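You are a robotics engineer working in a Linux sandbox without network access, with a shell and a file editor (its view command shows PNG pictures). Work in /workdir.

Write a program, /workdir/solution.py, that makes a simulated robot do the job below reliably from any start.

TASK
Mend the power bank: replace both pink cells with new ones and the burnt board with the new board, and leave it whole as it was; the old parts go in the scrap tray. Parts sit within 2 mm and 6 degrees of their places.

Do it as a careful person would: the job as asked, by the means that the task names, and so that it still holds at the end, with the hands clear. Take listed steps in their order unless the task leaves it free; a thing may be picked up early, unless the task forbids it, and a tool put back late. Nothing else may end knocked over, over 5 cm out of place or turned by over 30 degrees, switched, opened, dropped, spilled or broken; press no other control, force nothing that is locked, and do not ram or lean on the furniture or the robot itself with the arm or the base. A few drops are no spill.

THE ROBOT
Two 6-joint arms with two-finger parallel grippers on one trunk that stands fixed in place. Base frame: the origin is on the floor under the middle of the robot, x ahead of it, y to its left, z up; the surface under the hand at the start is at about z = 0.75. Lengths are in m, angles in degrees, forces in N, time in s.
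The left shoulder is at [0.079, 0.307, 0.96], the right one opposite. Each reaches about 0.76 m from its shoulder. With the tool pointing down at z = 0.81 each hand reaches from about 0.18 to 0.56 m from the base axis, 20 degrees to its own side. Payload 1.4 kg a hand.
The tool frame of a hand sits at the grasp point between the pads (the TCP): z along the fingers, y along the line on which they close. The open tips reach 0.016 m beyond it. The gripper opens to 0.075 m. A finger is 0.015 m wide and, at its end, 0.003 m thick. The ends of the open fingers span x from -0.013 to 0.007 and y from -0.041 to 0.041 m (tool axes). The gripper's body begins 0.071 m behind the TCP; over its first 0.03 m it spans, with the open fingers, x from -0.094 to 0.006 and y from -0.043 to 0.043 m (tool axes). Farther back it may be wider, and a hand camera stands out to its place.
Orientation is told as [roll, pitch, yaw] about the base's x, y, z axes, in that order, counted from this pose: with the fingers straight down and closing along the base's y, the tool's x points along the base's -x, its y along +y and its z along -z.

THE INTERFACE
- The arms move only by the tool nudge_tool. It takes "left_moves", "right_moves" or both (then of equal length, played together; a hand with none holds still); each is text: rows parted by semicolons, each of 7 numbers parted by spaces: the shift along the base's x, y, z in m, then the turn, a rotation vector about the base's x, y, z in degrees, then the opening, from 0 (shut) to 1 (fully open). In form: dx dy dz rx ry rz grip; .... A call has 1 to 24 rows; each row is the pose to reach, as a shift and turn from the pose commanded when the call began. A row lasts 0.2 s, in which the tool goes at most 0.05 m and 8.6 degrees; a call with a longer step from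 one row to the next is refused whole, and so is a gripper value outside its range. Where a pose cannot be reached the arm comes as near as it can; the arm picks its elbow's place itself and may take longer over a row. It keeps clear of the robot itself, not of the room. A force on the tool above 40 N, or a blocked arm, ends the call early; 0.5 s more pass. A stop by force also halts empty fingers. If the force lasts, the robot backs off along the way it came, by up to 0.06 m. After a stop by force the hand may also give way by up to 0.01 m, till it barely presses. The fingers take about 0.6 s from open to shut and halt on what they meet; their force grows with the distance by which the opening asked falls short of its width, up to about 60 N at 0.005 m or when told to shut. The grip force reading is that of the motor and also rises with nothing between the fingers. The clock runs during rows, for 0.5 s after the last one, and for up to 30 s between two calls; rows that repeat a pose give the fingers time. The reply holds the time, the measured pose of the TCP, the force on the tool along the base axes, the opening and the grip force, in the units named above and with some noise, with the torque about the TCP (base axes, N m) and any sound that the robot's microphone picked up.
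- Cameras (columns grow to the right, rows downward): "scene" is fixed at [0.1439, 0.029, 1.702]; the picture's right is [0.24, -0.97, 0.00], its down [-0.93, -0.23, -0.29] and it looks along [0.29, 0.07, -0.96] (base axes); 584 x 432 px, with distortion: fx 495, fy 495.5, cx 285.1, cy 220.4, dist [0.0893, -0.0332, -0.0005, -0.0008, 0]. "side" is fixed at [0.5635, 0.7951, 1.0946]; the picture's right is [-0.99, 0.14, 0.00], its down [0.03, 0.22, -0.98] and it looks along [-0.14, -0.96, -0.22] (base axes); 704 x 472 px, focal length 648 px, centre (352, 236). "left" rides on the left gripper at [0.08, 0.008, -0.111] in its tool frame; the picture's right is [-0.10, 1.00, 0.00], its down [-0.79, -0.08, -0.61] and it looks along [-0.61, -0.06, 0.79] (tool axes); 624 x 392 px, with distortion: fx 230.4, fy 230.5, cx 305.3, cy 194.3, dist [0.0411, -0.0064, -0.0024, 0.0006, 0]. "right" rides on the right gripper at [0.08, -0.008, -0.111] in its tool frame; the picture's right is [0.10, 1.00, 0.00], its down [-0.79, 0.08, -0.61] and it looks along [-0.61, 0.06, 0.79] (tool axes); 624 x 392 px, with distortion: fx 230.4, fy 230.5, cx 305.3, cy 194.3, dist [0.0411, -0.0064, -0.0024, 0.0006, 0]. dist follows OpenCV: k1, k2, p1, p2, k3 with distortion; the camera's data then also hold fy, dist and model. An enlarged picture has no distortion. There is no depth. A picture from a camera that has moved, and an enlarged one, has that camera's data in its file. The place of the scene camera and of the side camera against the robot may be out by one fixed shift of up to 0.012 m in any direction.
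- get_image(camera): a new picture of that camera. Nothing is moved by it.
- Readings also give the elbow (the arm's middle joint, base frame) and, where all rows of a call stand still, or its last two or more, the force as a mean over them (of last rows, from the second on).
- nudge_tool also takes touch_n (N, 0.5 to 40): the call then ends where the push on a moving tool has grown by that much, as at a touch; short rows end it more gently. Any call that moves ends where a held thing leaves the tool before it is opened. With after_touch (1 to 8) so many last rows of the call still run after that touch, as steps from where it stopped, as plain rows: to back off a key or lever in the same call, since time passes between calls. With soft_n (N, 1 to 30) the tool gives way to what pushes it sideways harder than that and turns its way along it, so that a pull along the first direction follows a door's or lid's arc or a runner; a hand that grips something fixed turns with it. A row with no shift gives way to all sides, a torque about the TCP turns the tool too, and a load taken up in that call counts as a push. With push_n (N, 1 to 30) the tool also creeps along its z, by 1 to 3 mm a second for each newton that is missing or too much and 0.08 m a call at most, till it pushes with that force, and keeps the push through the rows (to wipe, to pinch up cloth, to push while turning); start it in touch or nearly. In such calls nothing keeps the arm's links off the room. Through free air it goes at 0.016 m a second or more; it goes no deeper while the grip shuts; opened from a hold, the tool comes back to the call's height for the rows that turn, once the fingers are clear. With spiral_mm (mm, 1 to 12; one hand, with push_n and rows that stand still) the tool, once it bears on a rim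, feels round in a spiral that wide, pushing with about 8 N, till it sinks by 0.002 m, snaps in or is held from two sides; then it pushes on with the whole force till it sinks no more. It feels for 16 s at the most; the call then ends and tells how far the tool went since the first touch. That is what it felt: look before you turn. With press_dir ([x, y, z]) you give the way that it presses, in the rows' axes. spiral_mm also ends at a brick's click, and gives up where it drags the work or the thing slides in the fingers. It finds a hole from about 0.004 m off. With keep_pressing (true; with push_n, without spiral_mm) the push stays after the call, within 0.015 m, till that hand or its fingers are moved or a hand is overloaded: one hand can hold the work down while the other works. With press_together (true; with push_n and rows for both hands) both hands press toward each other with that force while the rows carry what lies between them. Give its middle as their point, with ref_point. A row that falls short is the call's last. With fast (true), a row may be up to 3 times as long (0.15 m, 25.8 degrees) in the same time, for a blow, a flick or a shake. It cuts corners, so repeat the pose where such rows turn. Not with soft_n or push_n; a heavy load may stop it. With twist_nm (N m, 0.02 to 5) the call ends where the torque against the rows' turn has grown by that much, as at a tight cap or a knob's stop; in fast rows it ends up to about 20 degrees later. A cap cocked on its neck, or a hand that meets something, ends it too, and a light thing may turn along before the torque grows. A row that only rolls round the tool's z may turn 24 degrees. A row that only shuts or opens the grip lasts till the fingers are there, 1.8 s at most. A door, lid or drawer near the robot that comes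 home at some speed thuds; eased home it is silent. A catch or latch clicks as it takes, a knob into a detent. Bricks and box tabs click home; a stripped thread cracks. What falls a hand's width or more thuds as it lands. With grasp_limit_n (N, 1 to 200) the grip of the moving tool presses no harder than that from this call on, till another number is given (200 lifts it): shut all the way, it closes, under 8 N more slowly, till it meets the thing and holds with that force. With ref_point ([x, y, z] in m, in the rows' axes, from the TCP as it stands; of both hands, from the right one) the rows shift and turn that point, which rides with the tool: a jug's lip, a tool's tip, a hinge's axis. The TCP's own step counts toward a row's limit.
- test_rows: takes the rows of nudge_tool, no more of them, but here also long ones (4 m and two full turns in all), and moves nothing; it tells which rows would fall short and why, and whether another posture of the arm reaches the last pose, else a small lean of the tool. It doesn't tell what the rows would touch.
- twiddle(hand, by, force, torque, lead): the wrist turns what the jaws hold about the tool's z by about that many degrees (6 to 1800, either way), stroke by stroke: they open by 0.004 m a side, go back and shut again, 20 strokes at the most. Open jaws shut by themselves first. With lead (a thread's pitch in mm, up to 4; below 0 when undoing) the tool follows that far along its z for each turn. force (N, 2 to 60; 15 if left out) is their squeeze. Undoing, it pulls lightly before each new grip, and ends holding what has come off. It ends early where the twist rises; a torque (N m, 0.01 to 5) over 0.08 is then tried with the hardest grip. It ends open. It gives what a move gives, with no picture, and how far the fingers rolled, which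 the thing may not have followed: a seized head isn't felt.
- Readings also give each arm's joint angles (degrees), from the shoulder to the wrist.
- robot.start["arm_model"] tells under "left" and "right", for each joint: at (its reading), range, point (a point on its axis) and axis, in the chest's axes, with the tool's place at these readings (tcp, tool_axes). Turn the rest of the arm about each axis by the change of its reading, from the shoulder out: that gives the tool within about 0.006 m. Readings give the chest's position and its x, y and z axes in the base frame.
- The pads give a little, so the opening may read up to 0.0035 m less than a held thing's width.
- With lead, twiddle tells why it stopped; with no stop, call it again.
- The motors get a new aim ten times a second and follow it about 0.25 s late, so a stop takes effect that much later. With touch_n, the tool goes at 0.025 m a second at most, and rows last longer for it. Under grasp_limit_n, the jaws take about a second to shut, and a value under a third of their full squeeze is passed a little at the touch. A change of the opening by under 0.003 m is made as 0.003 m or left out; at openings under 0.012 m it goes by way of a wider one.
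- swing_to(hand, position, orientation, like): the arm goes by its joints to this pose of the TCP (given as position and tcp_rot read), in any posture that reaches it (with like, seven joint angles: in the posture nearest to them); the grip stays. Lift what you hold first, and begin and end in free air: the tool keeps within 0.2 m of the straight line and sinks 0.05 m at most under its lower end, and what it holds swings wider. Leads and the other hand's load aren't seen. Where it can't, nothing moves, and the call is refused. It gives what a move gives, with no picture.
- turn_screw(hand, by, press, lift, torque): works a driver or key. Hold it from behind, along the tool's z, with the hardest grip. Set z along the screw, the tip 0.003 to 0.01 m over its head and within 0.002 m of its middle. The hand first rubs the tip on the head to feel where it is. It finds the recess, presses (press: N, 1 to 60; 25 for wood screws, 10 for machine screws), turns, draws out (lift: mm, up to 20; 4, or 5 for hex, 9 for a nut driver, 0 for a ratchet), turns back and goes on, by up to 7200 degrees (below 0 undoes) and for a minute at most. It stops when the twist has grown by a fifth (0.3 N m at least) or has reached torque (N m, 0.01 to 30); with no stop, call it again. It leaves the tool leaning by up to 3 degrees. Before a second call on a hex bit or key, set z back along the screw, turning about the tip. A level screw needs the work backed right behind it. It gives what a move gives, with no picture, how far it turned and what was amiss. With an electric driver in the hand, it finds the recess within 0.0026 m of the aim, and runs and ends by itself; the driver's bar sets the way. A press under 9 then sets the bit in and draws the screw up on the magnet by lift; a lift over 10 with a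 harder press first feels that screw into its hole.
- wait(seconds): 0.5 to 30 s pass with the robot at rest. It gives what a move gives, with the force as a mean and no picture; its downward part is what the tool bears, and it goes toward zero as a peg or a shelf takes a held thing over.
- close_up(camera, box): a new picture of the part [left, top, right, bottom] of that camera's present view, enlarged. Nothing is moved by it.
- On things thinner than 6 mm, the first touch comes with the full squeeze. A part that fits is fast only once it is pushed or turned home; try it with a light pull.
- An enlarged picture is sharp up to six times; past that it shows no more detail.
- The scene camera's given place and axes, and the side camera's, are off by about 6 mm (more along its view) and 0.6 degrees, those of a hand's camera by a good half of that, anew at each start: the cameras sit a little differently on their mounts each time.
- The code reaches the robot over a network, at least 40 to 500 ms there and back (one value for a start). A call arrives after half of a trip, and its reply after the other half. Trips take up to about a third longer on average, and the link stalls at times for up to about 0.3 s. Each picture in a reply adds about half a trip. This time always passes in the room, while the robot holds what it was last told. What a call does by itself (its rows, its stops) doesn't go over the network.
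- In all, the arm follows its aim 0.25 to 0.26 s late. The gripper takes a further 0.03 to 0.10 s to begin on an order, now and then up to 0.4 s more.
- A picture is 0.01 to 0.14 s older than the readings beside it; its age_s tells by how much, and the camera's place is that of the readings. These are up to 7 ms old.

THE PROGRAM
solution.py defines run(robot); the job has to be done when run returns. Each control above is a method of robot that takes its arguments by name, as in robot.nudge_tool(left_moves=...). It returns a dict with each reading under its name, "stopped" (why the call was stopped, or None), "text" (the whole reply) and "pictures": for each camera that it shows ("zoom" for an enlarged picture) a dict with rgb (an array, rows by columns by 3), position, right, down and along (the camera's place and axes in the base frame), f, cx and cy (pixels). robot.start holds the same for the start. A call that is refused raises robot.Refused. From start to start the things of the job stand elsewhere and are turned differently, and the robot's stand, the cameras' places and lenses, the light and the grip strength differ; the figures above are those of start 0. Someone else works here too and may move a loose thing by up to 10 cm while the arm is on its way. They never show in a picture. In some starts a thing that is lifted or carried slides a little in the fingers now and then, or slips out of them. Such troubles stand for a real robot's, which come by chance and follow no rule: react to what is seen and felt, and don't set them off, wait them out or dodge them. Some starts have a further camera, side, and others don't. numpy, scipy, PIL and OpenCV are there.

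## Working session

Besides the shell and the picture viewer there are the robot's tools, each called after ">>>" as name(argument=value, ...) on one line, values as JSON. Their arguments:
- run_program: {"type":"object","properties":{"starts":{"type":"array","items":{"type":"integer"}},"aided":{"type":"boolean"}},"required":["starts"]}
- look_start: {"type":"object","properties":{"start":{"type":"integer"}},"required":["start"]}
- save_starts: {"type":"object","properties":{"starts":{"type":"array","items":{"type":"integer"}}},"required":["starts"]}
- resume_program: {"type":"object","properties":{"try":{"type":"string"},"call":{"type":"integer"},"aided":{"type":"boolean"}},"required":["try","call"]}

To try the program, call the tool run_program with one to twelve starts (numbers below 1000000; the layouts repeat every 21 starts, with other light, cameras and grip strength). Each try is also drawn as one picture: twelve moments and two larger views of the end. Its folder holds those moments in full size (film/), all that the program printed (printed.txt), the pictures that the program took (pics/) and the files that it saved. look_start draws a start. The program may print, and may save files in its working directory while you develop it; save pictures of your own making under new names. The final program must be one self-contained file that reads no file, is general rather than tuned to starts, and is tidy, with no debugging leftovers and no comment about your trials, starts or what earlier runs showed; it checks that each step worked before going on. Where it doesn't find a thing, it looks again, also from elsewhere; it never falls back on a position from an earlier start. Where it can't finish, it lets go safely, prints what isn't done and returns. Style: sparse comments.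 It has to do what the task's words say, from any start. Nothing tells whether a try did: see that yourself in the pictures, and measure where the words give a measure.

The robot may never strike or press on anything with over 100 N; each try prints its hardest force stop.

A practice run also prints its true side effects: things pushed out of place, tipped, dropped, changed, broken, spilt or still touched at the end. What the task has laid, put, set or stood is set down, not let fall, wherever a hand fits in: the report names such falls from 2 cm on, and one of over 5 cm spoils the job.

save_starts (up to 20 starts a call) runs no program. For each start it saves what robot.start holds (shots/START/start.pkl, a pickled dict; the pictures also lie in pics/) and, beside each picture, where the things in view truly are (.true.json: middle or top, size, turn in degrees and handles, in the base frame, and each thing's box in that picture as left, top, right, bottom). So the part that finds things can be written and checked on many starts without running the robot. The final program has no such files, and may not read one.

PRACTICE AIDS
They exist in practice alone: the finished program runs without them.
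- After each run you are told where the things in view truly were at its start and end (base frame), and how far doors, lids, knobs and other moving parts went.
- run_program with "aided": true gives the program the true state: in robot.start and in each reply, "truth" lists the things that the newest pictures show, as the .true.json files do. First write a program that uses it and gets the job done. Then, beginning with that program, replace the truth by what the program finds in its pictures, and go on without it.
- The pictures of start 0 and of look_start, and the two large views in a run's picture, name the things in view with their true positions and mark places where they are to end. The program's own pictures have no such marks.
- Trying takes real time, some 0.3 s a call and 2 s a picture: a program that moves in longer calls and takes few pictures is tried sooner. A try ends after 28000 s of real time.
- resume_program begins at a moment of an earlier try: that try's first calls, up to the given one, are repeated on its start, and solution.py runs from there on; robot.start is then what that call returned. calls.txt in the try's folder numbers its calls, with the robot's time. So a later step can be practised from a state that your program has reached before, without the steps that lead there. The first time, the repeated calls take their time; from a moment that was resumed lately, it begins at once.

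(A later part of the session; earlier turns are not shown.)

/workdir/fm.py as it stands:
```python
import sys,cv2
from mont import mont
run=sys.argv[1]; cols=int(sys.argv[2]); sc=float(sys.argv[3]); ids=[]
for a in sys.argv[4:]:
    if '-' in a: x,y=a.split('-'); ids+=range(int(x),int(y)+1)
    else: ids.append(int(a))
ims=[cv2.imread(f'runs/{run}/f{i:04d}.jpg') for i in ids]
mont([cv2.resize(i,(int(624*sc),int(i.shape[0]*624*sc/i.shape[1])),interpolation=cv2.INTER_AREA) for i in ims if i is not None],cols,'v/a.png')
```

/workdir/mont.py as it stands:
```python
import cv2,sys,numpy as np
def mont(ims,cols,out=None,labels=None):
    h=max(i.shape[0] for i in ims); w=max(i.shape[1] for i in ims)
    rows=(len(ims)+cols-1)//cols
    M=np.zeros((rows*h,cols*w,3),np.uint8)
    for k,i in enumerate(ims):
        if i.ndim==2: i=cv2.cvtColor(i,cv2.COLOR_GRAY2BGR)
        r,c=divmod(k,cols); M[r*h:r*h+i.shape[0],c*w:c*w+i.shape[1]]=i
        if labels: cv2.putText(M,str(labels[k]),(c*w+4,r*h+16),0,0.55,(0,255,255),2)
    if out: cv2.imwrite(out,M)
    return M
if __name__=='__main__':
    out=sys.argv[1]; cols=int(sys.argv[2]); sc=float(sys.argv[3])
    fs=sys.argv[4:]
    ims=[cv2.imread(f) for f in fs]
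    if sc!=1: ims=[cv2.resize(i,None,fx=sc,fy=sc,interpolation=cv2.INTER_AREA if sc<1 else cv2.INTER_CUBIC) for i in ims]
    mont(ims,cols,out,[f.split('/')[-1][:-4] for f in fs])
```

>>> run_program(starts=[140,141,142,143,144,145,147,148,149,150], aided=true)

```text
start 140: the program ran to its end; ended at 1090 s after 707 calls; force stops 0; side effects: none; picture: runs/060_start140/film.png
truly, at the start (base frame, m): power bank case middle [0.486, -0.126, 0.763], turned -108.0 degrees; new board middle [0.356, 0.023, 0.766], turned -88.0 degrees; new green cell middle [0.253, -0.158, 0.759], turned -65.0 degrees; new green cell middle [0.32, -0.055, 0.759], turned 174.0 degrees; white power bank lid middle [0.49, -0.112, 0.768], turned -108.0 degrees; scrap tray top [0.305, -0.265, 0.754], turned -90.0 degrees; red scrap tray middle [0.305, -0.265, 0.765], turned -90.0 degrees; white spares tray middle [0.343, 0.062, 0.756], turned -88.0 degrees; large water bottle middle [0.538, -0.421, 0.907], turned -50.0 degrees; blue bottle cap middle [0.538, -0.421, 1.061], turned -50.0 degrees; warmer switch middle [0.487, 0.014, 0.783], slid to -0.0 (shut 0.0, open 0.016); screen warmer middle [0.57, 0.08, 0.785], turned -90.0 degrees; blue opening pick middle [0.489, 0.235, 0.75], turned -81.0 degrees; blue opening pick middle [0.529, 0.236, 0.75], turned -100.0 degrees; clear beaker middle [0.495, 0.355, 0.853], turned -90.0 degrees; white glue spreader middle [0.65, -0.161, 0.753], turned -82.0 degrees
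truly, at the end (base frame, m): power bank case middle [0.475, -0.136, 0.763], turned -108.0 degrees; new board middle [0.49, -0.087, 0.763], turned -108.0 degrees; new green cell middle [0.49, -0.14, 0.763], turned -107.0 degrees; new green cell middle [0.459, -0.131, 0.763], turned -108.0 degrees; yellow cell clip middle [0.475, -0.136, 0.767], turned -107.0 degrees; white power bank lid middle [0.479, -0.122, 0.768], turned -107.0 degrees; pink cell middle [0.279, -0.272, 0.763], turned -90.0 degrees; pink cell middle [0.318, -0.277, 0.763], turned -90.0 degrees; burnt board middle [0.344, -0.271, 0.758], turned 179.0 degrees; scrap tray top [0.306, -0.267, 0.754], turned -90.0 degrees; blue bottle cap middle [0.538, -0.421, 1.061], turned -50.0 degrees; clear beaker middle [0.495, 0.355, 0.853], turned -90.0 degrees; large water bottle middle [0.538, -0.421, 0.907], turned -50.0 degrees; red scrap tray middle [0.306, -0.267, 0.765], turned -90.0 degrees; grey tool pot middle [0.6, 0.34, 0.84], turned -90.0 degrees; blue opening pick middle [0.489, 0.235, 0.75], turned -81.0 degrees
truly, parts that move: warmer switch slides from 0 (shut) to 16 (open) mm: -0 at the start, -0 to -0 on the way, -0 at the end; kitchen scale tare button slides from 0 (shut) to 2 (open) mm: -0 at the start, -0 to -0 on the way, -0 at the end; bath start key slides from 0 (shut) to 2 (open) mm: -0 at the start, -0 to -0 on the way, -0 at the end
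Setback: the cell clip is not to be seen
The power bank is mended.
troubles 1 calls 707 pics 216 real 810 cpu 106

start 141: the program ran to its end; ended at 871 s after 626 calls; force stops 0; side effects: none; picture: runs/060_start141/film.png
truly, at the start (base frame, m): power bank case middle [0.342, 0.027, 0.763], turned -131.0 degrees; new board middle [0.427, 0.14, 0.766], turned -89.0 degrees; new green cell middle [0.505, -0.012, 0.759], turned -37.0 degrees; new green cell middle [0.282, 0.271, 0.759], turned -120.0 degrees; white power bank lid middle [0.351, 0.037, 0.768], turned -131.0 degrees; burnt board middle [0.376, 0.065, 0.763], turned -131.0 degrees; scrap tray top [0.355, -0.115, 0.754], turned -90.0 degrees; red scrap tray middle [0.355, -0.115, 0.765], turned -90.0 degrees; white spares tray middle [0.414, 0.18, 0.756], turned -89.0 degrees; warmer switch middle [0.537, 0.164, 0.783], slid to -0.0 (shut 0.0, open 0.016); large water bottle middle [0.588, -0.271, 0.907], turned -50.0 degrees; blue bottle cap middle [0.588, -0.271, 1.061], turned -50.0 degrees; screen warmer middle [0.62, 0.23, 0.785], turned -90.0 degrees; blue opening pick middle [0.539, 0.385, 0.75], turned -81.0 degrees; blue opening pick middle [0.579, 0.386, 0.75], turned -100.0 degrees
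truly, at the end (base frame, m): power bank case middle [0.344, 0.024, 0.763], turned -129.0 degrees; new board middle [0.376, 0.064, 0.763], turned -129.0 degrees; new green cell middle [0.331, 0.034, 0.763], turned -129.0 degrees; new green cell middle [0.356, 0.014, 0.763], turned -129.0 degrees; yellow cell clip middle [0.344, 0.024, 0.767], turned -130.0 degrees; white power bank lid middle [0.352, 0.035, 0.768], turned -129.0 degrees; pink cell middle [0.346, -0.09, 0.778], turned -94.0 degrees; pink cell middle [0.391, -0.122, 0.763], turned -90.0 degrees; burnt board middle [0.365, -0.128, 0.758], turned -14.0 degrees; scrap tray top [0.356, -0.116, 0.754], turned -90.0 degrees; blue bottle cap middle [0.588, -0.271, 1.061], turned -50.0 degrees; large water bottle middle [0.588, -0.271, 0.907], turned -50.0 degrees; clear beaker middle [0.545, 0.505, 0.853], turned -90.0 degrees; white spares tray middle [0.414, 0.18, 0.756], turned -89.0 degrees; red scrap tray middle [0.356, -0.116, 0.765], turned -90.0 degrees; antistatic brush middle [0.468, 0.599, 0.804], turned -86.0 degrees
truly, parts that move: warmer switch slides from 0 (shut) to 16 (open) mm: -0 at the start, -0 to -0 on the way, -0 at the end
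Setback: the pink cell slipped from the fingers
The power bank is mended.
troubles 1 calls 626 pics 184 real 698 cpu 95

start 142: the program ran to its end; ended at 1101 s after 737 calls; force stops 0; side effects: none; picture: runs/060_start142/film.png
truly, at the start (base frame, m): power bank case middle [0.328, -0.071, 0.763], turned -116.0 degrees; new board middle [0.369, 0.133, 0.766], turned -92.0 degrees; new green cell middle [0.465, 0.132, 0.759], turned 110.0 degrees; new green cell middle [0.226, 0.059, 0.759], turned 35.0 degrees; white power bank lid middle [0.334, -0.058, 0.768], turned -116.0 degrees; burnt board middle [0.35, -0.025, 0.763], turned -116.0 degrees; scrap tray top [0.305, -0.215, 0.754], turned -90.0 degrees; white spares tray middle [0.358, 0.174, 0.756], turned -92.0 degrees; red scrap tray middle [0.305, -0.215, 0.765], turned -90.0 degrees; warmer switch middle [0.487, 0.064, 0.783], slid to 0.0 (shut 0.0, open 0.016); blue bottle cap middle [0.538, -0.371, 1.061], turned -50.0 degrees; large water bottle middle [0.538, -0.371, 0.907], turned -50.0 degrees; screen warmer middle [0.57, 0.13, 0.785], turned -90.0 degrees; blue opening pick middle [0.489, 0.285, 0.75], turned -81.0 degrees; blue opening pick middle [0.529, 0.286, 0.75], turned -100.0 degrees; clear beaker middle [0.495, 0.405, 0.853], turned -90.0 degrees
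truly, at the end (base frame, m): power bank case middle [0.328, -0.068, 0.763], turned -118.0 degrees; new board middle [0.352, -0.023, 0.763], turned -118.0 degrees; new green cell middle [0.342, -0.076, 0.763], turned -118.0 degrees; new green cell middle [0.313, -0.061, 0.763], turned -118.0 degrees; white power bank lid middle [0.334, -0.056, 0.768], turned -119.0 degrees; pink cell middle [0.31, -0.213, 0.763], turned -90.0 degrees; pink cell middle [0.277, -0.223, 0.763], turned -90.0 degrees; burnt board middle [0.343, -0.218, 0.758], turned -179.0 degrees; scrap tray top [0.306, -0.216, 0.754], turned -90.0 degrees; blue bottle cap middle [0.538, -0.371, 1.061], turned -50.0 degrees; large water bottle middle [0.538, -0.371, 0.907], turned -50.0 degrees; clear beaker middle [0.495, 0.405, 0.853], turned -90.0 degrees; red scrap tray middle [0.306, -0.216, 0.765], turned -90.0 degrees; white spares tray middle [0.358, 0.174, 0.756], turned -92.0 degrees; blue opening pick middle [0.489, 0.285, 0.75], turned -81.0 degrees
truly, parts that move: warmer switch slides from 0 (shut) to 16 (open) mm: 0 at the start, 0 to 0 on the way, 0 at the end
Setback: the scrap tray is not to be seen
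Setback: the right arm was stopped: out of reach
Setback: the right arm was stopped: out of reach
The power bank is mended.
troubles 3 calls 737 pics 209 real 784 cpu 105

start 143: the program ran to its end; ended at 904 s after 645 calls; force stops 0; side effects: none; picture: runs/060_start143/film.png
truly, at the start (base frame, m): power bank case middle [0.55, 0.117, 0.763], turned -47.0 degrees; new board middle [0.489, 0.03, 0.766], turned -45.0 degrees; new green cell middle [0.342, 0.031, 0.759], turned -43.0 degrees; new green cell middle [0.675, 0.042, 0.759], turned -68.0 degrees; white power bank lid middle [0.541, 0.128, 0.768], turned -47.0 degrees; burnt board middle [0.516, 0.155, 0.763], turned -47.0 degrees; scrap tray top [0.638, -0.13, 0.754], turned -57.0 degrees; kitchen scale tare button middle [0.176, 0.523, 0.819], slid to -0.0 (shut 0.0, open 0.002); water-damaged green board middle [0.29, 0.495, 0.802], turned -41.0 degrees; antistatic brush middle [0.26, 0.401, 0.804], turned -41.0 degrees; kitchen scale middle [0.198, 0.622, 0.809], turned -45.0 degrees; clear beaker middle [0.382, 0.389, 0.853], turned -45.0 degrees; bath start key middle [0.428, 0.532, 0.85], slid to -0.0 (shut 0.0, open 0.002); bath lid middle [0.466, 0.607, 0.915], turned to -0.0 degrees (shut 0.0, open 105.0); grey tool pot middle [0.467, 0.453, 0.84], turned -45.0 degrees; ultrasonic bath middle [0.461, 0.602, 0.855], turned -45.0 degrees
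truly, at the end (base frame, m): power bank case middle [0.545, 0.121, 0.763], turned -45.0 degrees; new board middle [0.509, 0.157, 0.763], turned -45.0 degrees; new green cell middle [0.556, 0.132, 0.763], turned -45.0 degrees; new green cell middle [0.533, 0.109, 0.763], turned -45.0 degrees; white power bank lid middle [0.535, 0.131, 0.768], turned -45.0 degrees; pink cell middle [0.663, -0.099, 0.763], turned 32.0 degrees; pink cell middle [0.681, -0.127, 0.763], turned 33.0 degrees; burnt board middle [0.637, -0.139, 0.765], turned 33.0 degrees; scrap tray top [0.657, -0.123, 0.754], turned -57.0 degrees; clear beaker middle [0.382, 0.389, 0.853], turned -45.0 degrees; antistatic brush middle [0.26, 0.401, 0.804], turned -41.0 degrees; water-damaged green board middle [0.29, 0.495, 0.802], turned -41.0 degrees; kitchen scale tare button middle [0.176, 0.523, 0.819], slid to -0.0 (shut 0.0, open 0.002); grey tool pot middle [0.467, 0.453, 0.84], turned -45.0 degrees; bath start key middle [0.428, 0.532, 0.85], slid to -0.0 (shut 0.0, open 0.002); bath lid middle [0.466, 0.607, 0.915], turned to -0.0 degrees (shut 0.0, open 105.0)
truly, parts that move: kitchen scale tare button slides from 0 (shut) to 2 (open) mm: -0 at the start, -0 to -0 on the way, -0 at the end; bath start key slides from 0 (shut) to 2 (open) mm: -0 at the start, -0 to -0 on the way, -0 at the end; bath lid turns from 0 (shut) to 105 (open) degrees: -0 at the start, -0 to -0 on the way, -0 at the end; warmer switch slides from 0 (shut) to 16 (open) mm: -0 at the start, -0 to -0 on the way, -0 at the end
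Setback: the right arm was stopped: out of reach
Setback: something is in the way of the burnt board
The power bank is mended.
troubles 2 calls 645 pics 164 real 693 cpu 87

start 144: the program ran to its end; ended at 1016 s after 556 calls; force stops 0; side effects: none; picture: runs/060_start144/film.png
truly, at the start (base frame, m): power bank case middle [0.378, 0.004, 0.763], turned -54.0 degrees; new board middle [0.367, 0.125, 0.766], turned -90.0 degrees; new green cell middle [0.464, 0.232, 0.759], turned -93.0 degrees; new green cell middle [0.276, 0.294, 0.759], turned -132.0 degrees; white power bank lid middle [0.37, 0.016, 0.768], turned -54.0 degrees; scrap tray top [0.355, -0.165, 0.754], turned -90.0 degrees; white spares tray middle [0.355, 0.165, 0.756], turned -90.0 degrees; red scrap tray middle [0.355, -0.165, 0.765], turned -90.0 degrees; warmer switch middle [0.537, 0.114, 0.783], slid to -0.0 (shut 0.0, open 0.016); screen warmer middle [0.62, 0.18, 0.785], turned -90.0 degrees; blue opening pick middle [0.539, 0.335, 0.75], turned -81.0 degrees; blue bottle cap middle [0.588, -0.321, 1.061], turned -50.0 degrees; blue opening pick middle [0.579, 0.336, 0.75], turned -100.0 degrees; large water bottle middle [0.588, -0.321, 0.907], turned -50.0 degrees; clear beaker middle [0.545, 0.455, 0.853], turned -90.0 degrees; blue opening pick middle [0.619, 0.336, 0.75], turned -95.0 degrees
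truly, at the end (base frame, m): power bank case middle [0.365, 0.003, 0.763], turned -54.0 degrees; new board middle [0.334, 0.044, 0.763], turned -54.0 degrees; new green cell middle [0.378, 0.012, 0.763], turned -54.0 degrees; new green cell middle [0.351, -0.007, 0.763], turned -54.0 degrees; yellow cell clip middle [0.365, 0.003, 0.767], turned -53.0 degrees; white power bank lid middle [0.356, 0.014, 0.768], turned -54.0 degrees; pink cell middle [0.327, -0.173, 0.763], turned -90.0 degrees; pink cell middle [0.394, -0.174, 0.763], turned -91.0 degrees; burnt board middle [0.374, -0.169, 0.758], turned 0.0 degrees; scrap tray top [0.356, -0.166, 0.754], turned -90.0 degrees; blue bottle cap middle [0.588, -0.321, 1.061], turned -50.0 degrees; large water bottle middle [0.588, -0.321, 0.907], turned -50.0 degrees; red scrap tray middle [0.356, -0.166, 0.765], turned -90.0 degrees; clear beaker middle [0.545, 0.455, 0.853], turned -90.0 degrees; white spares tray middle [0.355, 0.165, 0.756], turned -90.0 degrees; antistatic brush middle [0.468, 0.549, 0.804], turned -86.0 degrees
truly, parts that move: warmer switch slides from 0 (shut) to 16 (open) mm: -0 at the start, -0 to -0 on the way, -0 at the end
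Setback: the new cell slipped from the fingers
The power bank is mended.
troubles 1 calls 556 pics 153 real 707 cpu 79

start 145: the program ran to its end; ended at 1162 s after 658 calls; force stops 0; side effects: none; picture: runs/060_start145/film.png
truly, at the start (base frame, m): power bank case middle [0.45, -0.155, 0.763], turned -103.0 degrees; new board middle [0.282, 0.0, 0.766], turned -115.0 degrees; new green cell middle [0.338, -0.097, 0.759], turned 164.0 degrees; new green cell middle [0.302, 0.243, 0.759], turned -30.0 degrees; white power bank lid middle [0.453, -0.141, 0.768], turned -103.0 degrees; burnt board middle [0.461, -0.105, 0.763], turned -103.0 degrees; scrap tray top [0.305, -0.215, 0.754], turned -90.0 degrees; red scrap tray middle [0.305, -0.215, 0.765], turned -90.0 degrees; white spares tray middle [0.289, 0.041, 0.756], turned -115.0 degrees; large water bottle middle [0.538, -0.371, 0.907], turned -50.0 degrees; blue bottle cap middle [0.538, -0.371, 1.061], turned -50.0 degrees; warmer switch middle [0.487, 0.064, 0.783], slid to -0.0 (shut 0.0, open 0.016); screen warmer middle [0.57, 0.13, 0.785], turned -90.0 degrees; blue opening pick middle [0.489, 0.285, 0.75], turned -81.0 degrees; white glue spreader middle [0.65, -0.111, 0.753], turned -82.0 degrees; blue opening pick middle [0.529, 0.286, 0.75], turned -100.0 degrees
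truly, at the end (base frame, m): power bank case middle [0.45, -0.147, 0.763], turned -102.0 degrees; new board middle [0.461, -0.097, 0.763], turned -101.0 degrees; new green cell middle [0.466, -0.15, 0.763], turned -102.0 degrees; new green cell middle [0.434, -0.143, 0.763], turned -102.0 degrees; white power bank lid middle [0.453, -0.133, 0.768], turned -102.0 degrees; pink cell middle [0.278, -0.212, 0.763], turned -121.0 degrees; pink cell middle [0.335, -0.23, 0.763], turned -120.0 degrees; burnt board middle [0.315, -0.21, 0.758], turned 151.0 degrees; scrap tray top [0.305, -0.215, 0.754], turned -90.0 degrees; blue bottle cap middle [0.538, -0.371, 1.061], turned -50.0 degrees; large water bottle middle [0.538, -0.371, 0.907], turned -50.0 degrees; clear beaker middle [0.495, 0.405, 0.853], turned -90.0 degrees; antistatic brush middle [0.418, 0.499, 0.804], turned -86.0 degrees; red scrap tray middle [0.305, -0.215, 0.765], turned -90.0 degrees; blue opening pick middle [0.489, 0.285, 0.75], turned -81.0 degrees; grey tool pot middle [0.6, 0.39, 0.84], turned -90.0 degrees
truly, parts that move: warmer switch slides from 0 (shut) to 16 (open) mm: -0 at the start, -0 to -0 on the way, -0 at the end
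The power bank is mended.
troubles 0 calls 658 pics 177 real 818 cpu 92

start 147: the program ran to its end; ended at 1515 s after 869 calls; force stops 0; side effects: none; picture: runs/060_start147/film.png
truly, at the start (base frame, m): power bank case middle [0.455, -0.157, 0.763], turned -107.0 degrees; new board middle [0.521, 0.118, 0.766], turned -146.0 degrees; new green cell middle [0.629, 0.052, 0.759], turned 116.0 degrees; new green cell middle [0.519, -0.003, 0.759], turned 127.0 degrees; white power bank lid middle [0.46, -0.144, 0.768], turned -107.0 degrees; burnt board middle [0.471, -0.108, 0.763], turned -107.0 degrees; scrap tray top [0.368, -0.04, 0.754], turned -66.0 degrees; large water bottle middle [0.366, -0.395, 0.907], turned -95.0 degrees; blue bottle cap middle [0.366, -0.395, 1.061], turned -95.0 degrees; red scrap tray middle [0.368, -0.04, 0.765], turned -66.0 degrees; white glue spreader middle [0.629, -0.29, 0.753], turned -127.0 degrees; clear swing hood middle [0.473, -0.575, 0.943], turned to -0.0 degrees (shut 0.0, open 72.0); warmer switch middle [0.637, -0.052, 0.783], slid to -0.0 (shut 0.0, open 0.016); tall black gift box lid middle [0.563, -0.543, 0.946], turned -135.0 degrees; blue swing-hood box middle [0.482, -0.583, 0.912], turned -135.0 degrees; tall black gift box middle [0.563, -0.543, 0.92], turned -135.0 degrees
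truly, at the end (base frame, m): power bank case middle [0.464, -0.168, 0.763], turned -107.0 degrees; new board middle [0.479, -0.119, 0.763], turned -106.0 degrees; new green cell middle [0.448, -0.163, 0.763], turned -107.0 degrees; new green cell middle [0.479, -0.173, 0.763], turned -107.0 degrees; white power bank lid middle [0.468, -0.154, 0.768], turned -107.0 degrees; pink cell middle [0.397, -0.022, 0.763], turned 114.0 degrees; pink cell middle [0.346, -0.043, 0.763], turned 114.0 degrees; burnt board middle [0.379, -0.035, 0.758], turned 24.0 degrees; scrap tray top [0.373, -0.038, 0.754], turned -66.0 degrees; blue bottle cap middle [0.366, -0.395, 1.061], turned -95.0 degrees; large water bottle middle [0.366, -0.395, 0.907], turned -95.0 degrees; clear swing hood middle [0.473, -0.575, 0.943], turned to -0.0 degrees (shut 0.0, open 72.0); blue swing-hood box middle [0.482, -0.583, 0.912], turned -135.0 degrees; tall black gift box lid middle [0.563, -0.543, 0.946], turned -135.0 degrees; white lotion bottle cap middle [0.482, -0.68, 1.048], turned -108.0 degrees; steel wristwatch middle [0.35, -0.685, 0.899], turned -107.0 degrees
truly, parts that move: clear swing hood turns from 0 (shut) to 72 (open) degrees: -0 at the start, -0 to -0 on the way, -0 at the end; warmer switch slides from 0 (shut) to 16 (open) mm: -0 at the start, -0 to -0 on the way, -0 at the end; watch bracelet end turns from 0 (shut) to 100 (open) degrees: -0 at the start, -0 to -0 on the way, -0 at the end
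Setback: the left arm was stopped: out of reach
Setback: the new cell is not to be seen
The power bank is mended.
troubles 2 calls 869 pics 227 real 979 cpu 137

start 148: the program ran to its end; ended at 804 s after 602 calls; force stops 0; side effects: none; picture: runs/060_start148/film.png
truly, at the start (base frame, m): power bank case middle [0.493, 0.057, 0.763], turned -110.0 degrees; new board middle [0.467, 0.175, 0.766], turned -90.0 degrees; new green cell middle [0.404, -0.022, 0.759], turned -117.0 degrees; new green cell middle [0.518, 0.341, 0.759], turned -25.0 degrees; white power bank lid middle [0.498, 0.07, 0.768], turned -110.0 degrees; scrap tray top [0.517, -0.083, 0.754], turned 92.0 degrees; white spares tray middle [0.455, 0.215, 0.756], turned -90.0 degrees; red scrap tray middle [0.517, -0.083, 0.765], turned 92.0 degrees; warmer switch middle [0.637, 0.164, 0.783], slid to -0.0 (shut 0.0, open 0.016)
truly, at the end (base frame, m): power bank case middle [0.492, 0.059, 0.763], turned -113.0 degrees; new board middle [0.512, 0.106, 0.763], turned -113.0 degrees; new green cell middle [0.477, 0.065, 0.763], turned -113.0 degrees; new green cell middle [0.507, 0.053, 0.763], turned -113.0 degrees; white power bank lid middle [0.498, 0.072, 0.768], turned -113.0 degrees; pink cell middle [0.536, -0.07, 0.763], turned 2.0 degrees; pink cell middle [0.536, -0.108, 0.763], turned 2.0 degrees; burnt board middle [0.489, -0.086, 0.758], turned 3.0 degrees; scrap tray top [0.519, -0.084, 0.754], turned 92.0 degrees; white spares tray middle [0.455, 0.215, 0.756], turned -90.0 degrees; blue bottle cap middle [0.688, -0.271, 1.061], turned -50.0 degrees
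truly, parts that move: warmer switch slides from 0 (shut) to 16 (open) mm: -0 at the start, -0 to -0 on the way, -0 at the end; bath start key slides from 0 (shut) to 2 (open) mm: -0 at the start, -0 to -0 on the way, -0 at the end; batteries drawer slides from 0 (shut) to 340 (open) mm: 0 at the start, 0 to 0 on the way, 0 at the end
The power bank is mended.
troubles 0 calls 602 pics 158 real 649 cpu 77

start 149: the program ran to its end; ended at 829 s after 586 calls; force stops 0; side effects: none; picture: runs/060_start149/film.png
truly, at the start (base frame, m): power bank case middle [0.376, -0.005, 0.763], turned -123.0 degrees; new board middle [0.374, 0.157, 0.766], turned -112.0 degrees; new green cell middle [0.463, 0.18, 0.759], turned -121.0 degrees; new green cell middle [0.494, 0.058, 0.759], turned -37.0 degrees; white power bank lid middle [0.384, 0.006, 0.768], turned -123.0 degrees; burnt board middle [0.404, 0.037, 0.763], turned -123.0 degrees; scrap tray top [0.355, -0.165, 0.754], turned -90.0 degrees; white spares tray middle [0.377, 0.198, 0.756], turned -112.0 degrees; red scrap tray middle [0.355, -0.165, 0.765], turned -90.0 degrees; warmer switch middle [0.537, 0.114, 0.783], slid to -0.0 (shut 0.0, open 0.016); blue opening pick middle [0.539, 0.335, 0.75], turned -81.0 degrees; screen warmer middle [0.62, 0.18, 0.785], turned -90.0 degrees; blue opening pick middle [0.579, 0.336, 0.75], turned -100.0 degrees; clear beaker middle [0.545, 0.455, 0.853], turned -90.0 degrees; large water bottle middle [0.588, -0.321, 0.907], turned -50.0 degrees; blue opening pick middle [0.619, 0.336, 0.75], turned -95.0 degrees
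truly, at the end (base frame, m): power bank case middle [0.383, 0.008, 0.763], turned -120.0 degrees; new board middle [0.409, 0.052, 0.763], turned -121.0 degrees; new green cell middle [0.369, 0.016, 0.763], turned -121.0 degrees; new green cell middle [0.397, -0.001, 0.763], turned -121.0 degrees; white power bank lid middle [0.39, 0.02, 0.768], turned -120.0 degrees; pink cell middle [0.352, -0.181, 0.763], turned -90.0 degrees; pink cell middle [0.318, -0.172, 0.763], turned -90.0 degrees; burnt board middle [0.396, -0.17, 0.758], turned -15.0 degrees; scrap tray top [0.356, -0.167, 0.754], turned -90.0 degrees; blue bottle cap middle [0.588, -0.321, 1.061], turned -50.0 degrees; large water bottle middle [0.588, -0.321, 0.907], turned -50.0 degrees; clear beaker middle [0.545, 0.455, 0.853], turned -90.0 degrees; white spares tray middle [0.377, 0.198, 0.756], turned -112.0 degrees; red scrap tray middle [0.356, -0.167, 0.765], turned -90.0 degrees; antistatic brush middle [0.468, 0.549, 0.804], turned -86.0 degrees
truly, parts that move: warmer switch slides from 0 (shut) to 16 (open) mm: -0 at the start, -0 to -0 on the way, -0 at the end
Setback: the fingers missed the burnt board
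The power bank is mended.
troubles 1 calls 586 pics 156 real 639 cpu 80

start 150: the program ran to its end; ended at 774 s after 532 calls; force stops 0; side effects: none; picture: runs/060_start150/film.png
truly, at the start (base frame, m): power bank case middle [0.305, 0.038, 0.763], turned -100.0 degrees; new board middle [0.377, 0.202, 0.766], turned -112.0 degrees; new green cell middle [0.367, 0.317, 0.763], turned 39.0 degrees; new green cell middle [0.452, 0.077, 0.759], turned -78.0 degrees; white power bank lid middle [0.308, 0.051, 0.768], turned -100.0 degrees; burnt board middle [0.314, 0.088, 0.763], turned -100.0 degrees; scrap tray top [0.305, -0.115, 0.754], turned -90.0 degrees; red scrap tray middle [0.305, -0.115, 0.765], turned -90.0 degrees; white spares tray middle [0.381, 0.244, 0.756], turned -112.0 degrees; warmer switch middle [0.487, 0.164, 0.783], slid to -0.0 (shut 0.0, open 0.016); blue bottle cap middle [0.538, -0.271, 1.061], turned -50.0 degrees; screen warmer middle [0.57, 0.23, 0.785], turned -90.0 degrees; large water bottle middle [0.538, -0.271, 0.907], turned -50.0 degrees; blue opening pick middle [0.489, 0.385, 0.75], turned -81.0 degrees; blue opening pick middle [0.529, 0.386, 0.75], turned -100.0 degrees; clear beaker middle [0.495, 0.505, 0.853], turned -90.0 degrees
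truly, at the end (base frame, m): power bank case middle [0.297, 0.04, 0.763], turned -98.0 degrees; new board middle [0.304, 0.091, 0.763], turned -98.0 degrees; new green cell middle [0.313, 0.038, 0.763], turned -98.0 degrees; new green cell middle [0.281, 0.043, 0.763], turned -98.0 degrees; white power bank lid middle [0.299, 0.054, 0.768], turned -98.0 degrees; pink cell middle [0.278, -0.115, 0.763], turned -120.0 degrees; pink cell middle [0.332, -0.13, 0.763], turned -120.0 degrees; burnt board middle [0.313, -0.119, 0.758], turned -30.0 degrees; scrap tray top [0.306, -0.117, 0.754], turned -90.0 degrees; blue bottle cap middle [0.538, -0.271, 1.061], turned -50.0 degrees; large water bottle middle [0.538, -0.271, 0.907], turned -50.0 degrees; clear beaker middle [0.495, 0.505, 0.853], turned -90.0 degrees; white spares tray middle [0.381, 0.244, 0.756], turned -112.0 degrees; antistatic brush middle [0.418, 0.599, 0.804], turned -86.0 degrees; red scrap tray middle [0.306, -0.117, 0.765], turned -90.0 degrees; blue opening pick middle [0.489, 0.385, 0.75], turned -81.0 degrees
truly, parts that move: warmer switch slides from 0 (shut) to 16 (open) mm: -0 at the start, -0 to -0 on the way, -0 at the end
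The power bank is mended.
troubles 0 calls 532 pics 145 real 615 cpu 78
```

```bash
cd /workdir && ls runs/060_start141/film | tail -5; grep -n "!!" runs/060_start141/log.txt; ./ctx 060_start141 14 26 | cut -c1-150; tail -12 runs/060_start141/log.txt
```

```text
07_453s.png
08_565s.png
09_665s.png
10_747s.png
11_871s.png
127:  !! c215 the pink cell slipped from the fingers
  press 18  -> [-1.1 -1.3 -3.7 -0.6 -0.1 -0. ] over 73
  way left cost 0.0 top 358
    f60 l m:power bank 0.83 418 [ 0.5 3. 0.9 0.6 0.1 -0.1]
    f61 l m:power bank 0.83 486 [ 0.7 1.3 -0.2 0.2 0.2 0.2]
    f62 l m:power bank 0.83 459 [-0.1 -0. -0.1 0.1 0.1 0.1]
    f63 l m:power bank 0.82 432 [ 0.4 0.3 -0.5 0.1 0.1 0.1]
  down [-0.9 0.1 -0.2 -0.1 -0.1 0.1] q [ 35. 32. 114. 16. 64. -49.] F [-0.1 -0.1 -0.1]
  grip 0 -> 16.9
  >> c206 nudge_tool  heard: pop
  way right cost 0.0 top 373
    f64 l held:pink cell 0.84 64 [ 0.4 0.6 0.2 0.5 -0. -0.1]
SET_DOWN c213 pink cell [ 329. -116.] -90 scrap tray
  way left cost 0.0 top 64
  >> c214 nudge_tool stopped in row 6 (left hand): the held thing left the tool; the commanded pose is now the measured one
  !! c215 the pink cell slipped from the fingers
RECOVER c215
FIND c216 pink cell
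    f65 l trial:pink cell 0.22 30 [ 1.6 -1.9 0.4 0. 1.1 -1. ]
    f66 l trial:pink cell 0.13 10 [ 1.6 2.9 -0.1 -2. 0. -0.6]
    f67 l trial:pink cell 0.16 24 [ 1. -2.8 -0.4 0.1 2.1 -2.3]
    f68 l trial:pink cell 0.17 24 [-0.6 -1.4 -1.2 0.1 2.3 -1.5]
    f69 l trial:pink cell 0.12 9 [ 3.7 2.5 -0.9 -0.3 0. 6.7]
    f70 l trial:pink cell 0.17 3 [ 4.3 11.5 -4.3 -0.1 1.3 1.9]
    f71 l trial:pink cell 0.16 14 [ 0.2 -3. 3.6 1.1 -0.3 -10.8]
    f72 l trial:pink cell 0.13 11 [ 3.4 4.6 -3.4 1.1 -0.4 0.2]
    f73 l trial:pink cell 0.11 10 [ 7.3 1.4 -1.7 0.1 0. 4.1]
    f74 l trial:pink cell 0.12 12 [ 6.4 3. -0.9 0.1 -0. -6.1]
    f75 l trial:pink cell 0.11 10 [ 6.4 -3.7 1.9 0.4 -0.1 3.8]
    f76 l trial:pink cell 0.14 12 [-4.1 4.5 -3.3 1.3 0.1 13.3]
    f77 l trial:pink cell 0.07 5 [ 0.9 2.7 -1. -0.2 -0. 1.8]
    f78 l trial:pink cell 0.14 8 [ 4.3 -2.9 2.5 1.9 -0.1 -0.2]
    f79 l trial:pink cell 0.09 4 [-2. 5.4 -3.4 0.6 0. -0.1]
  way left cost 0.0 top 371
    f80 s trial:pink cell 0.26 28 [-0.2 0.4 -7.2 -6.1 0.6 5.3]
    f81 s trial:pink cell 0.28 28 [-1.6 2.5 -3.9 4.5 -0.6 23.7]
    f82 s trial:pink cell 0.28 25 [-0.1 2.3 -5.6 3.5 -0.3 5.7]
    f83 s trial:pink cell 0.28 25 [ 0.3 1.1 -3.5 1.9 -0.1 0.3]
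    f84 s trial:pink cell 0.16 11 [ 3.2 -7.5 0.5 -0.1 -1.5 -5.8]
    f85 s trial:pink cell 0.19 13 [-5.6 -8.5 0.3 -0.1 -1.6 -3.7]
    f86 s trial:pink cell 0.17 18 [ 8. -5.1 1.6 -0.2 -3. -0.8]
    f87 l trial:pink cell 0.25 14 [ 2.1 -0.1 -2.5 2.8 -1.9 6.8]
  way left cost 0.0 top 369
AT lid lid [352. 36. 759.] -129 err [-0.1 0.8] 0
AT cell clip clip [343. 25. 760.] -129 err [-0.8 1. ] 1
AT pink cell  [341. -98. 787.] -99 err [-5. -8.3] -5
AT pink cell  [ 393. -118. 767.] -90 err [1.6 4. ] 0
AT burnt board  [ 364. -127. 757.] -15 err [-0.6 1.4] -1
AT power bank  [343. 25. 750.] -129 err [-0.8 1. ] 0
AT scrap tray  [ 360. -116. 751.] -90 err [ 4.2 -0.1] 0
AT new cell left cell [356. 15. 763.] -129 err [-0.4 0.8] 0
AT new cell right cell [331. 35. 763.] -129 err [-0.4 0.8] 0
AT new board board [375. 64. 759.] -129 err [-1.3 0.3] 0
BOTTLE [ 580. -272. 750.]
```

View /workdir/runs/060_start141/film.png

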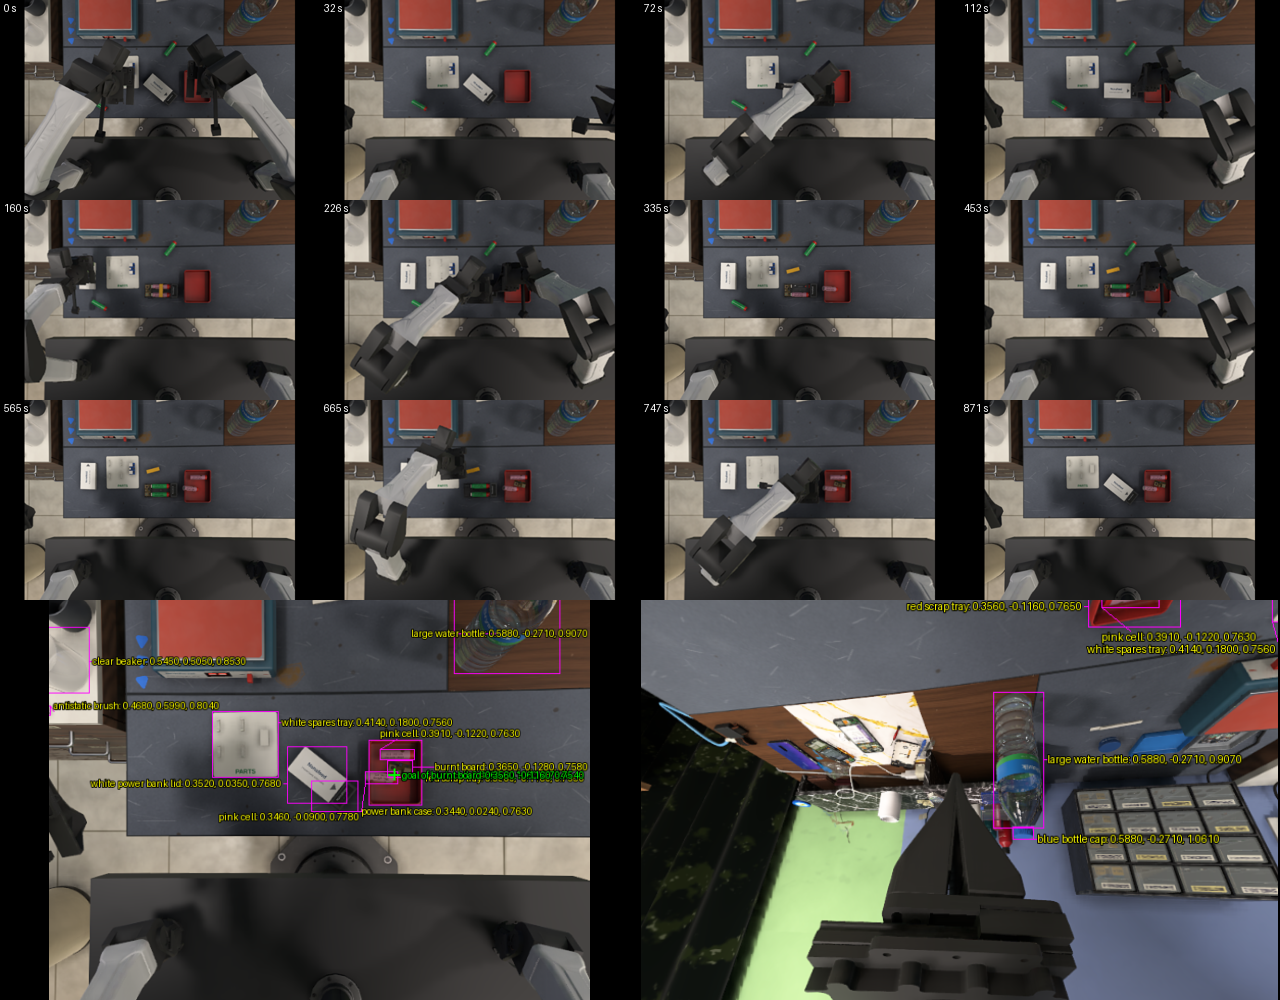

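```bash
cd /workdir && sed -n '153,215p' runs/060_start141/log.txt | cut -c1-130; grep -n "trial:pink" runs/060_start141/log.txt | awk '$6>0.45' | tail -20; python3 fm.py 060_start141 3 0.7 65 81 
```

```text
    f86 s trial:pink cell 0.17 18 [ 8. -5.1 1.6 -0.2 -3. -0.8]
    wait
    f87 l trial:pink cell 0.25 14 [ 2.1 -0.1 -2.5 2.8 -1.9 6.8]
    f88 l trial:pink cell 0.25 17 [ 4.6 5.5 -2.1 2.3 -1.5 8.4]
    f89 l trial:pink cell 0.24 17 [ 0.3 0. -1.4 2.4 -1.6 8.4]
    f90 l trial:pink cell 0.26 17 [-2.9 -5.8 -1.8 6.1 -3.3 4.7]
    f91 l trial:pink cell 0.71 36 [ -4. 7.9 -1.4 -5.9 -0.1 -13.6]
    f92 l trial:pink cell 0.70 35 [-4.3 -1.4 -0.9 -0.1 0. 10.2]
    f93 l trial:pink cell 0.72 35 [ -3.9 6.1 -1.5 -3.6 -0.1 -12.1]
    f94 l trial:pink cell 0.71 36 [-0.9 2.9 1.3 -5.7 0.3 -1.5]
    f95 l trial:pink cell -1.00 0 [0. 0. 0. 0. 0. 0.]
    f96 l trial:pink cell -1.00 0 [0. 0. 0. 0. 0. 0.]
    f97 l trial:pink cell -1.00 0 [0. 0. 0. 0. 0. 0.]
    f98 l trial:pink cell -1.00 0 [0. 0. 0. 0. 0. 0.]
    f99 l trial:pink cell 0.18 7 [-2.5 7.1 -4.1 -0. -0.3 -6.4]
    f100 l trial:pink cell 0.22 7 [-1.8 7.4 -4. -0. -0.4 -7.3]
    f101 l trial:pink cell 0.19 8 [-0.1 2.2 -0.7 -0.3 -1.5 -6.3]
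    wait
    f102 r trial:pink cell 0.56 72 [-9.1 -2.6 27.2 18.9 -3.8 12.3]
    f103 r trial:pink cell 0.40 42 [-7.3 0.4 16.1 0.9 -2.3 15. ]
    f104 r trial:pink cell 0.50 42 [-3.9 2.6 16.2 2.1 -3.3 6.6]
    f105 r trial:pink cell 0.45 66 [-0.7 0.9 2.7 7. -1.4 -4.6]
    surprise pink cell [28.8 28.8 14.4 23.2 23.2 23.2]
    surprise ('right', 'zero') [0.6 0.6 0.6 1.2 0.8 1. ]
  booked pink cell True [-18. -20. 36.] err [ -9.7 -10.4]
PICK_UP c248 new cell [left cost 1.6 A tilt -18 roll 0/15 last [359.  29.] -90]
  way right cost 0.0 top 370
  way left cost 0.0 top 361
    f106 l m:new cell 0.87 100 [-0.3 8. -2.2 -0.4 0.3 -0.2]
    f107 l m:new cell 0.89 102 [-0.9 0.7 -0.7 0.2 -0.1 0.3]
    f108 l m:new cell 0.89 102 [-0.4 -0.2 -0.5 0.4 -0.2 0. ]
    f109 l m:new cell 0.90 102 [-0.4 -0.7 -0.2 0.1 -0. -0.1]
    f110 l m:new cell 0.88 102 [-0.4 -1.2 -0.6 0.1 -0. -0.1]
  down [-0.4 0.1 0.3 0.1 -0. -0. ] q [ 2. 13. 143. 28. 71. -102.] F [ 0.2 -0.2 -3.1]
  grip 0 -> 16.9
    f111 l held:new cell 0.87 63 [-0. -2.4 -0.4 0.6 -0.1 0.3]
PUT_IN c268 new cell left cell
  way left cost 0.0 top 70
    f112 l held:new cell 0.79 57 [ 0.2 -2.5 -0.4 0.8 0. 0.2]
    f113 l m:power bank 0.87 426 [-0.5 -0.6 0.8 0.3 -0.1 -0.1]
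    f114 l held:new cell 0.86 60 [ 0.1 -3.1 -1. 0. 0. 0.4]
    f115 l m:power bank 0.86 409 [-0.2 -0.2 0.2 0.2 -0. -0. ]
    f116 l held:new cell 0.86 62 [ 0.1 -2.5 -0.6 0.1 0. 0.1]
    f117 l m:power bank 0.82 372 [ 0.2 0.4 0.7 -0.2 -0.3 0.2]
    f118 l held:new cell 0.84 58 [-0.1 -2.3 -0.3 0.6 -0. -0.1]
    f119 l m:power bank 0.83 375 [-0. -0.1 0.6 -0.4 -0.3 0.1]
  down [ 1.1 -0.3 3.4 -0. -0.2 0.1] q [ 40. 35. 105. 28. 74. -47.] F [ 1. -1.9 -6.8]
  press 6 [ 1.2 -0.3 3.5 -0. -0.2 0.1] -> [-0. -0. 1.8 -0.2 0.1 0.1] over 19
  >> c284 nudge_tool  heard: snap
  press 12 [-0. -0. 1.8 -0.2 0.1 0.1] -> [-1. 0. -2.1 -0.2 0.2 -0. ] over 37
  grip 27 -> 26.6
    f120 l m:power bank 0.80 446 [ 0.1 0.2 -0.4 0.1 0.4 0.2]
    f121 l m:power bank 0.84 501 [ 0. -0.1 0.7 0.4 0.3 -0.2]
   TRUE [-0. -0.  0.] yaw -1 tilt 1
INSPECT_TRAY c291
  way left cost 0.0 top 371
    f122 s trial:pink cell 0.34 42 [ 1.7 5.3 -5.4 9.5 -0.8 6.3]
    f123 s trial:pink cell 0.31 50 [-1.3 0.9 6.9 3.4 -0.4 15.4]
    f124 s trial:pink cell 0.31 50 [ 0.7 2.9 6.9 3.4 -0.3 5.4]
    f125 s trial:pink cell 0.30 48 [-0.8 -2.7 8.5 3.5 -0.3 -0.7]
PULL_OUT c295 pink cell [left cost 4.0 A tilt -30 roll 0/0 last [ 392. -113.] -90]
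HOLD_CASE c295 right [57.  0.] -90 
  way right cost 0.0 top 362
159:    f91 l trial:pink cell 0.71 36 [ -4. 7.9 -1.4 -5.9 -0.1 -13.6]
160:    f92 l trial:pink cell 0.70 35 [-4.3 -1.4 -0.9 -0.1 0. 10.2]
161:    f93 l trial:pink cell 0.72 35 [ -3.9 6.1 -1.5 -3.6 -0.1 -12.1]
162:    f94 l trial:pink cell 0.71 36 [-0.9 2.9 1.3 -5.7 0.3 -1.5]
171:    f102 r trial:pink cell 0.56 72 [-9.1 -2.6 27.2 18.9 -3.8 12.3]
173:    f104 r trial:pink cell 0.50 42 [-3.9 2.6 16.2 2.1 -3.3 6.6]
279:    f160 s trial:pink cell 0.52 60 [ 7.8 -8.6 -1.3 1.5 0. -9.7]
281:    f162 s trial:pink cell 0.59 78 [-1.7 1.6 14.7 1.3 0. 0.2]
282:    f163 s trial:pink cell 0.48 64 [ 0.2 -7.6 15.5 1.4 -0. 0.1]
283:    f164 s trial:pink cell 0.48 64 [-1.8 2.4 15.5 1.4 -0. 0.1]
284:    f165 s trial:pink cell 0.48 67 [-0.2 1. 1.9 0.8 -0. -0.1]
354:    f201 s trial:pink cell 0.52 62 [ 5.7 -9.8 -3.9 1.1 0. -9.8]
360:    f207 s trial:pink cell 0.57 72 [ 0.4 1.2 12.6 1.1 -0. 0.1]
```

```bash
cd /workdir && python3 fm.py 060_start141 3 0.7 65 81 91 102 122 162; grep -n "booked" runs/0[456]*/log.txt | awk '{print}' | sed 's/runs.//;s/.log.txt//' | awk -F'[][]' '{split($2,a," "); if (a[3]>19 || a[3]<0) print}' | head -30
```

```text
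044_start38:43:  booked pink cell True [-25. -24. 20.]
044_start38:115:  booked pink cell True [-25. -22. 20.]
046_start58:233:  booked pink cell True [ 3. 9. 22.]
046_start58:350:  booked pink cell True [ 5. -27. 23.]
046_start59:272:  booked pink cell True [-11. -18. 22.]
046_start59:276:  booked pink cell True [ 32. -21. 21.]
046_start59:379:  booked pink cell True [-14. -29. 22.]
046_start59:383:  booked pink cell True [ 23. -27. 21.]
060_start141:177:  booked pink cell True [-18. -20. 36.] err [ -9.7 -10.4]
```

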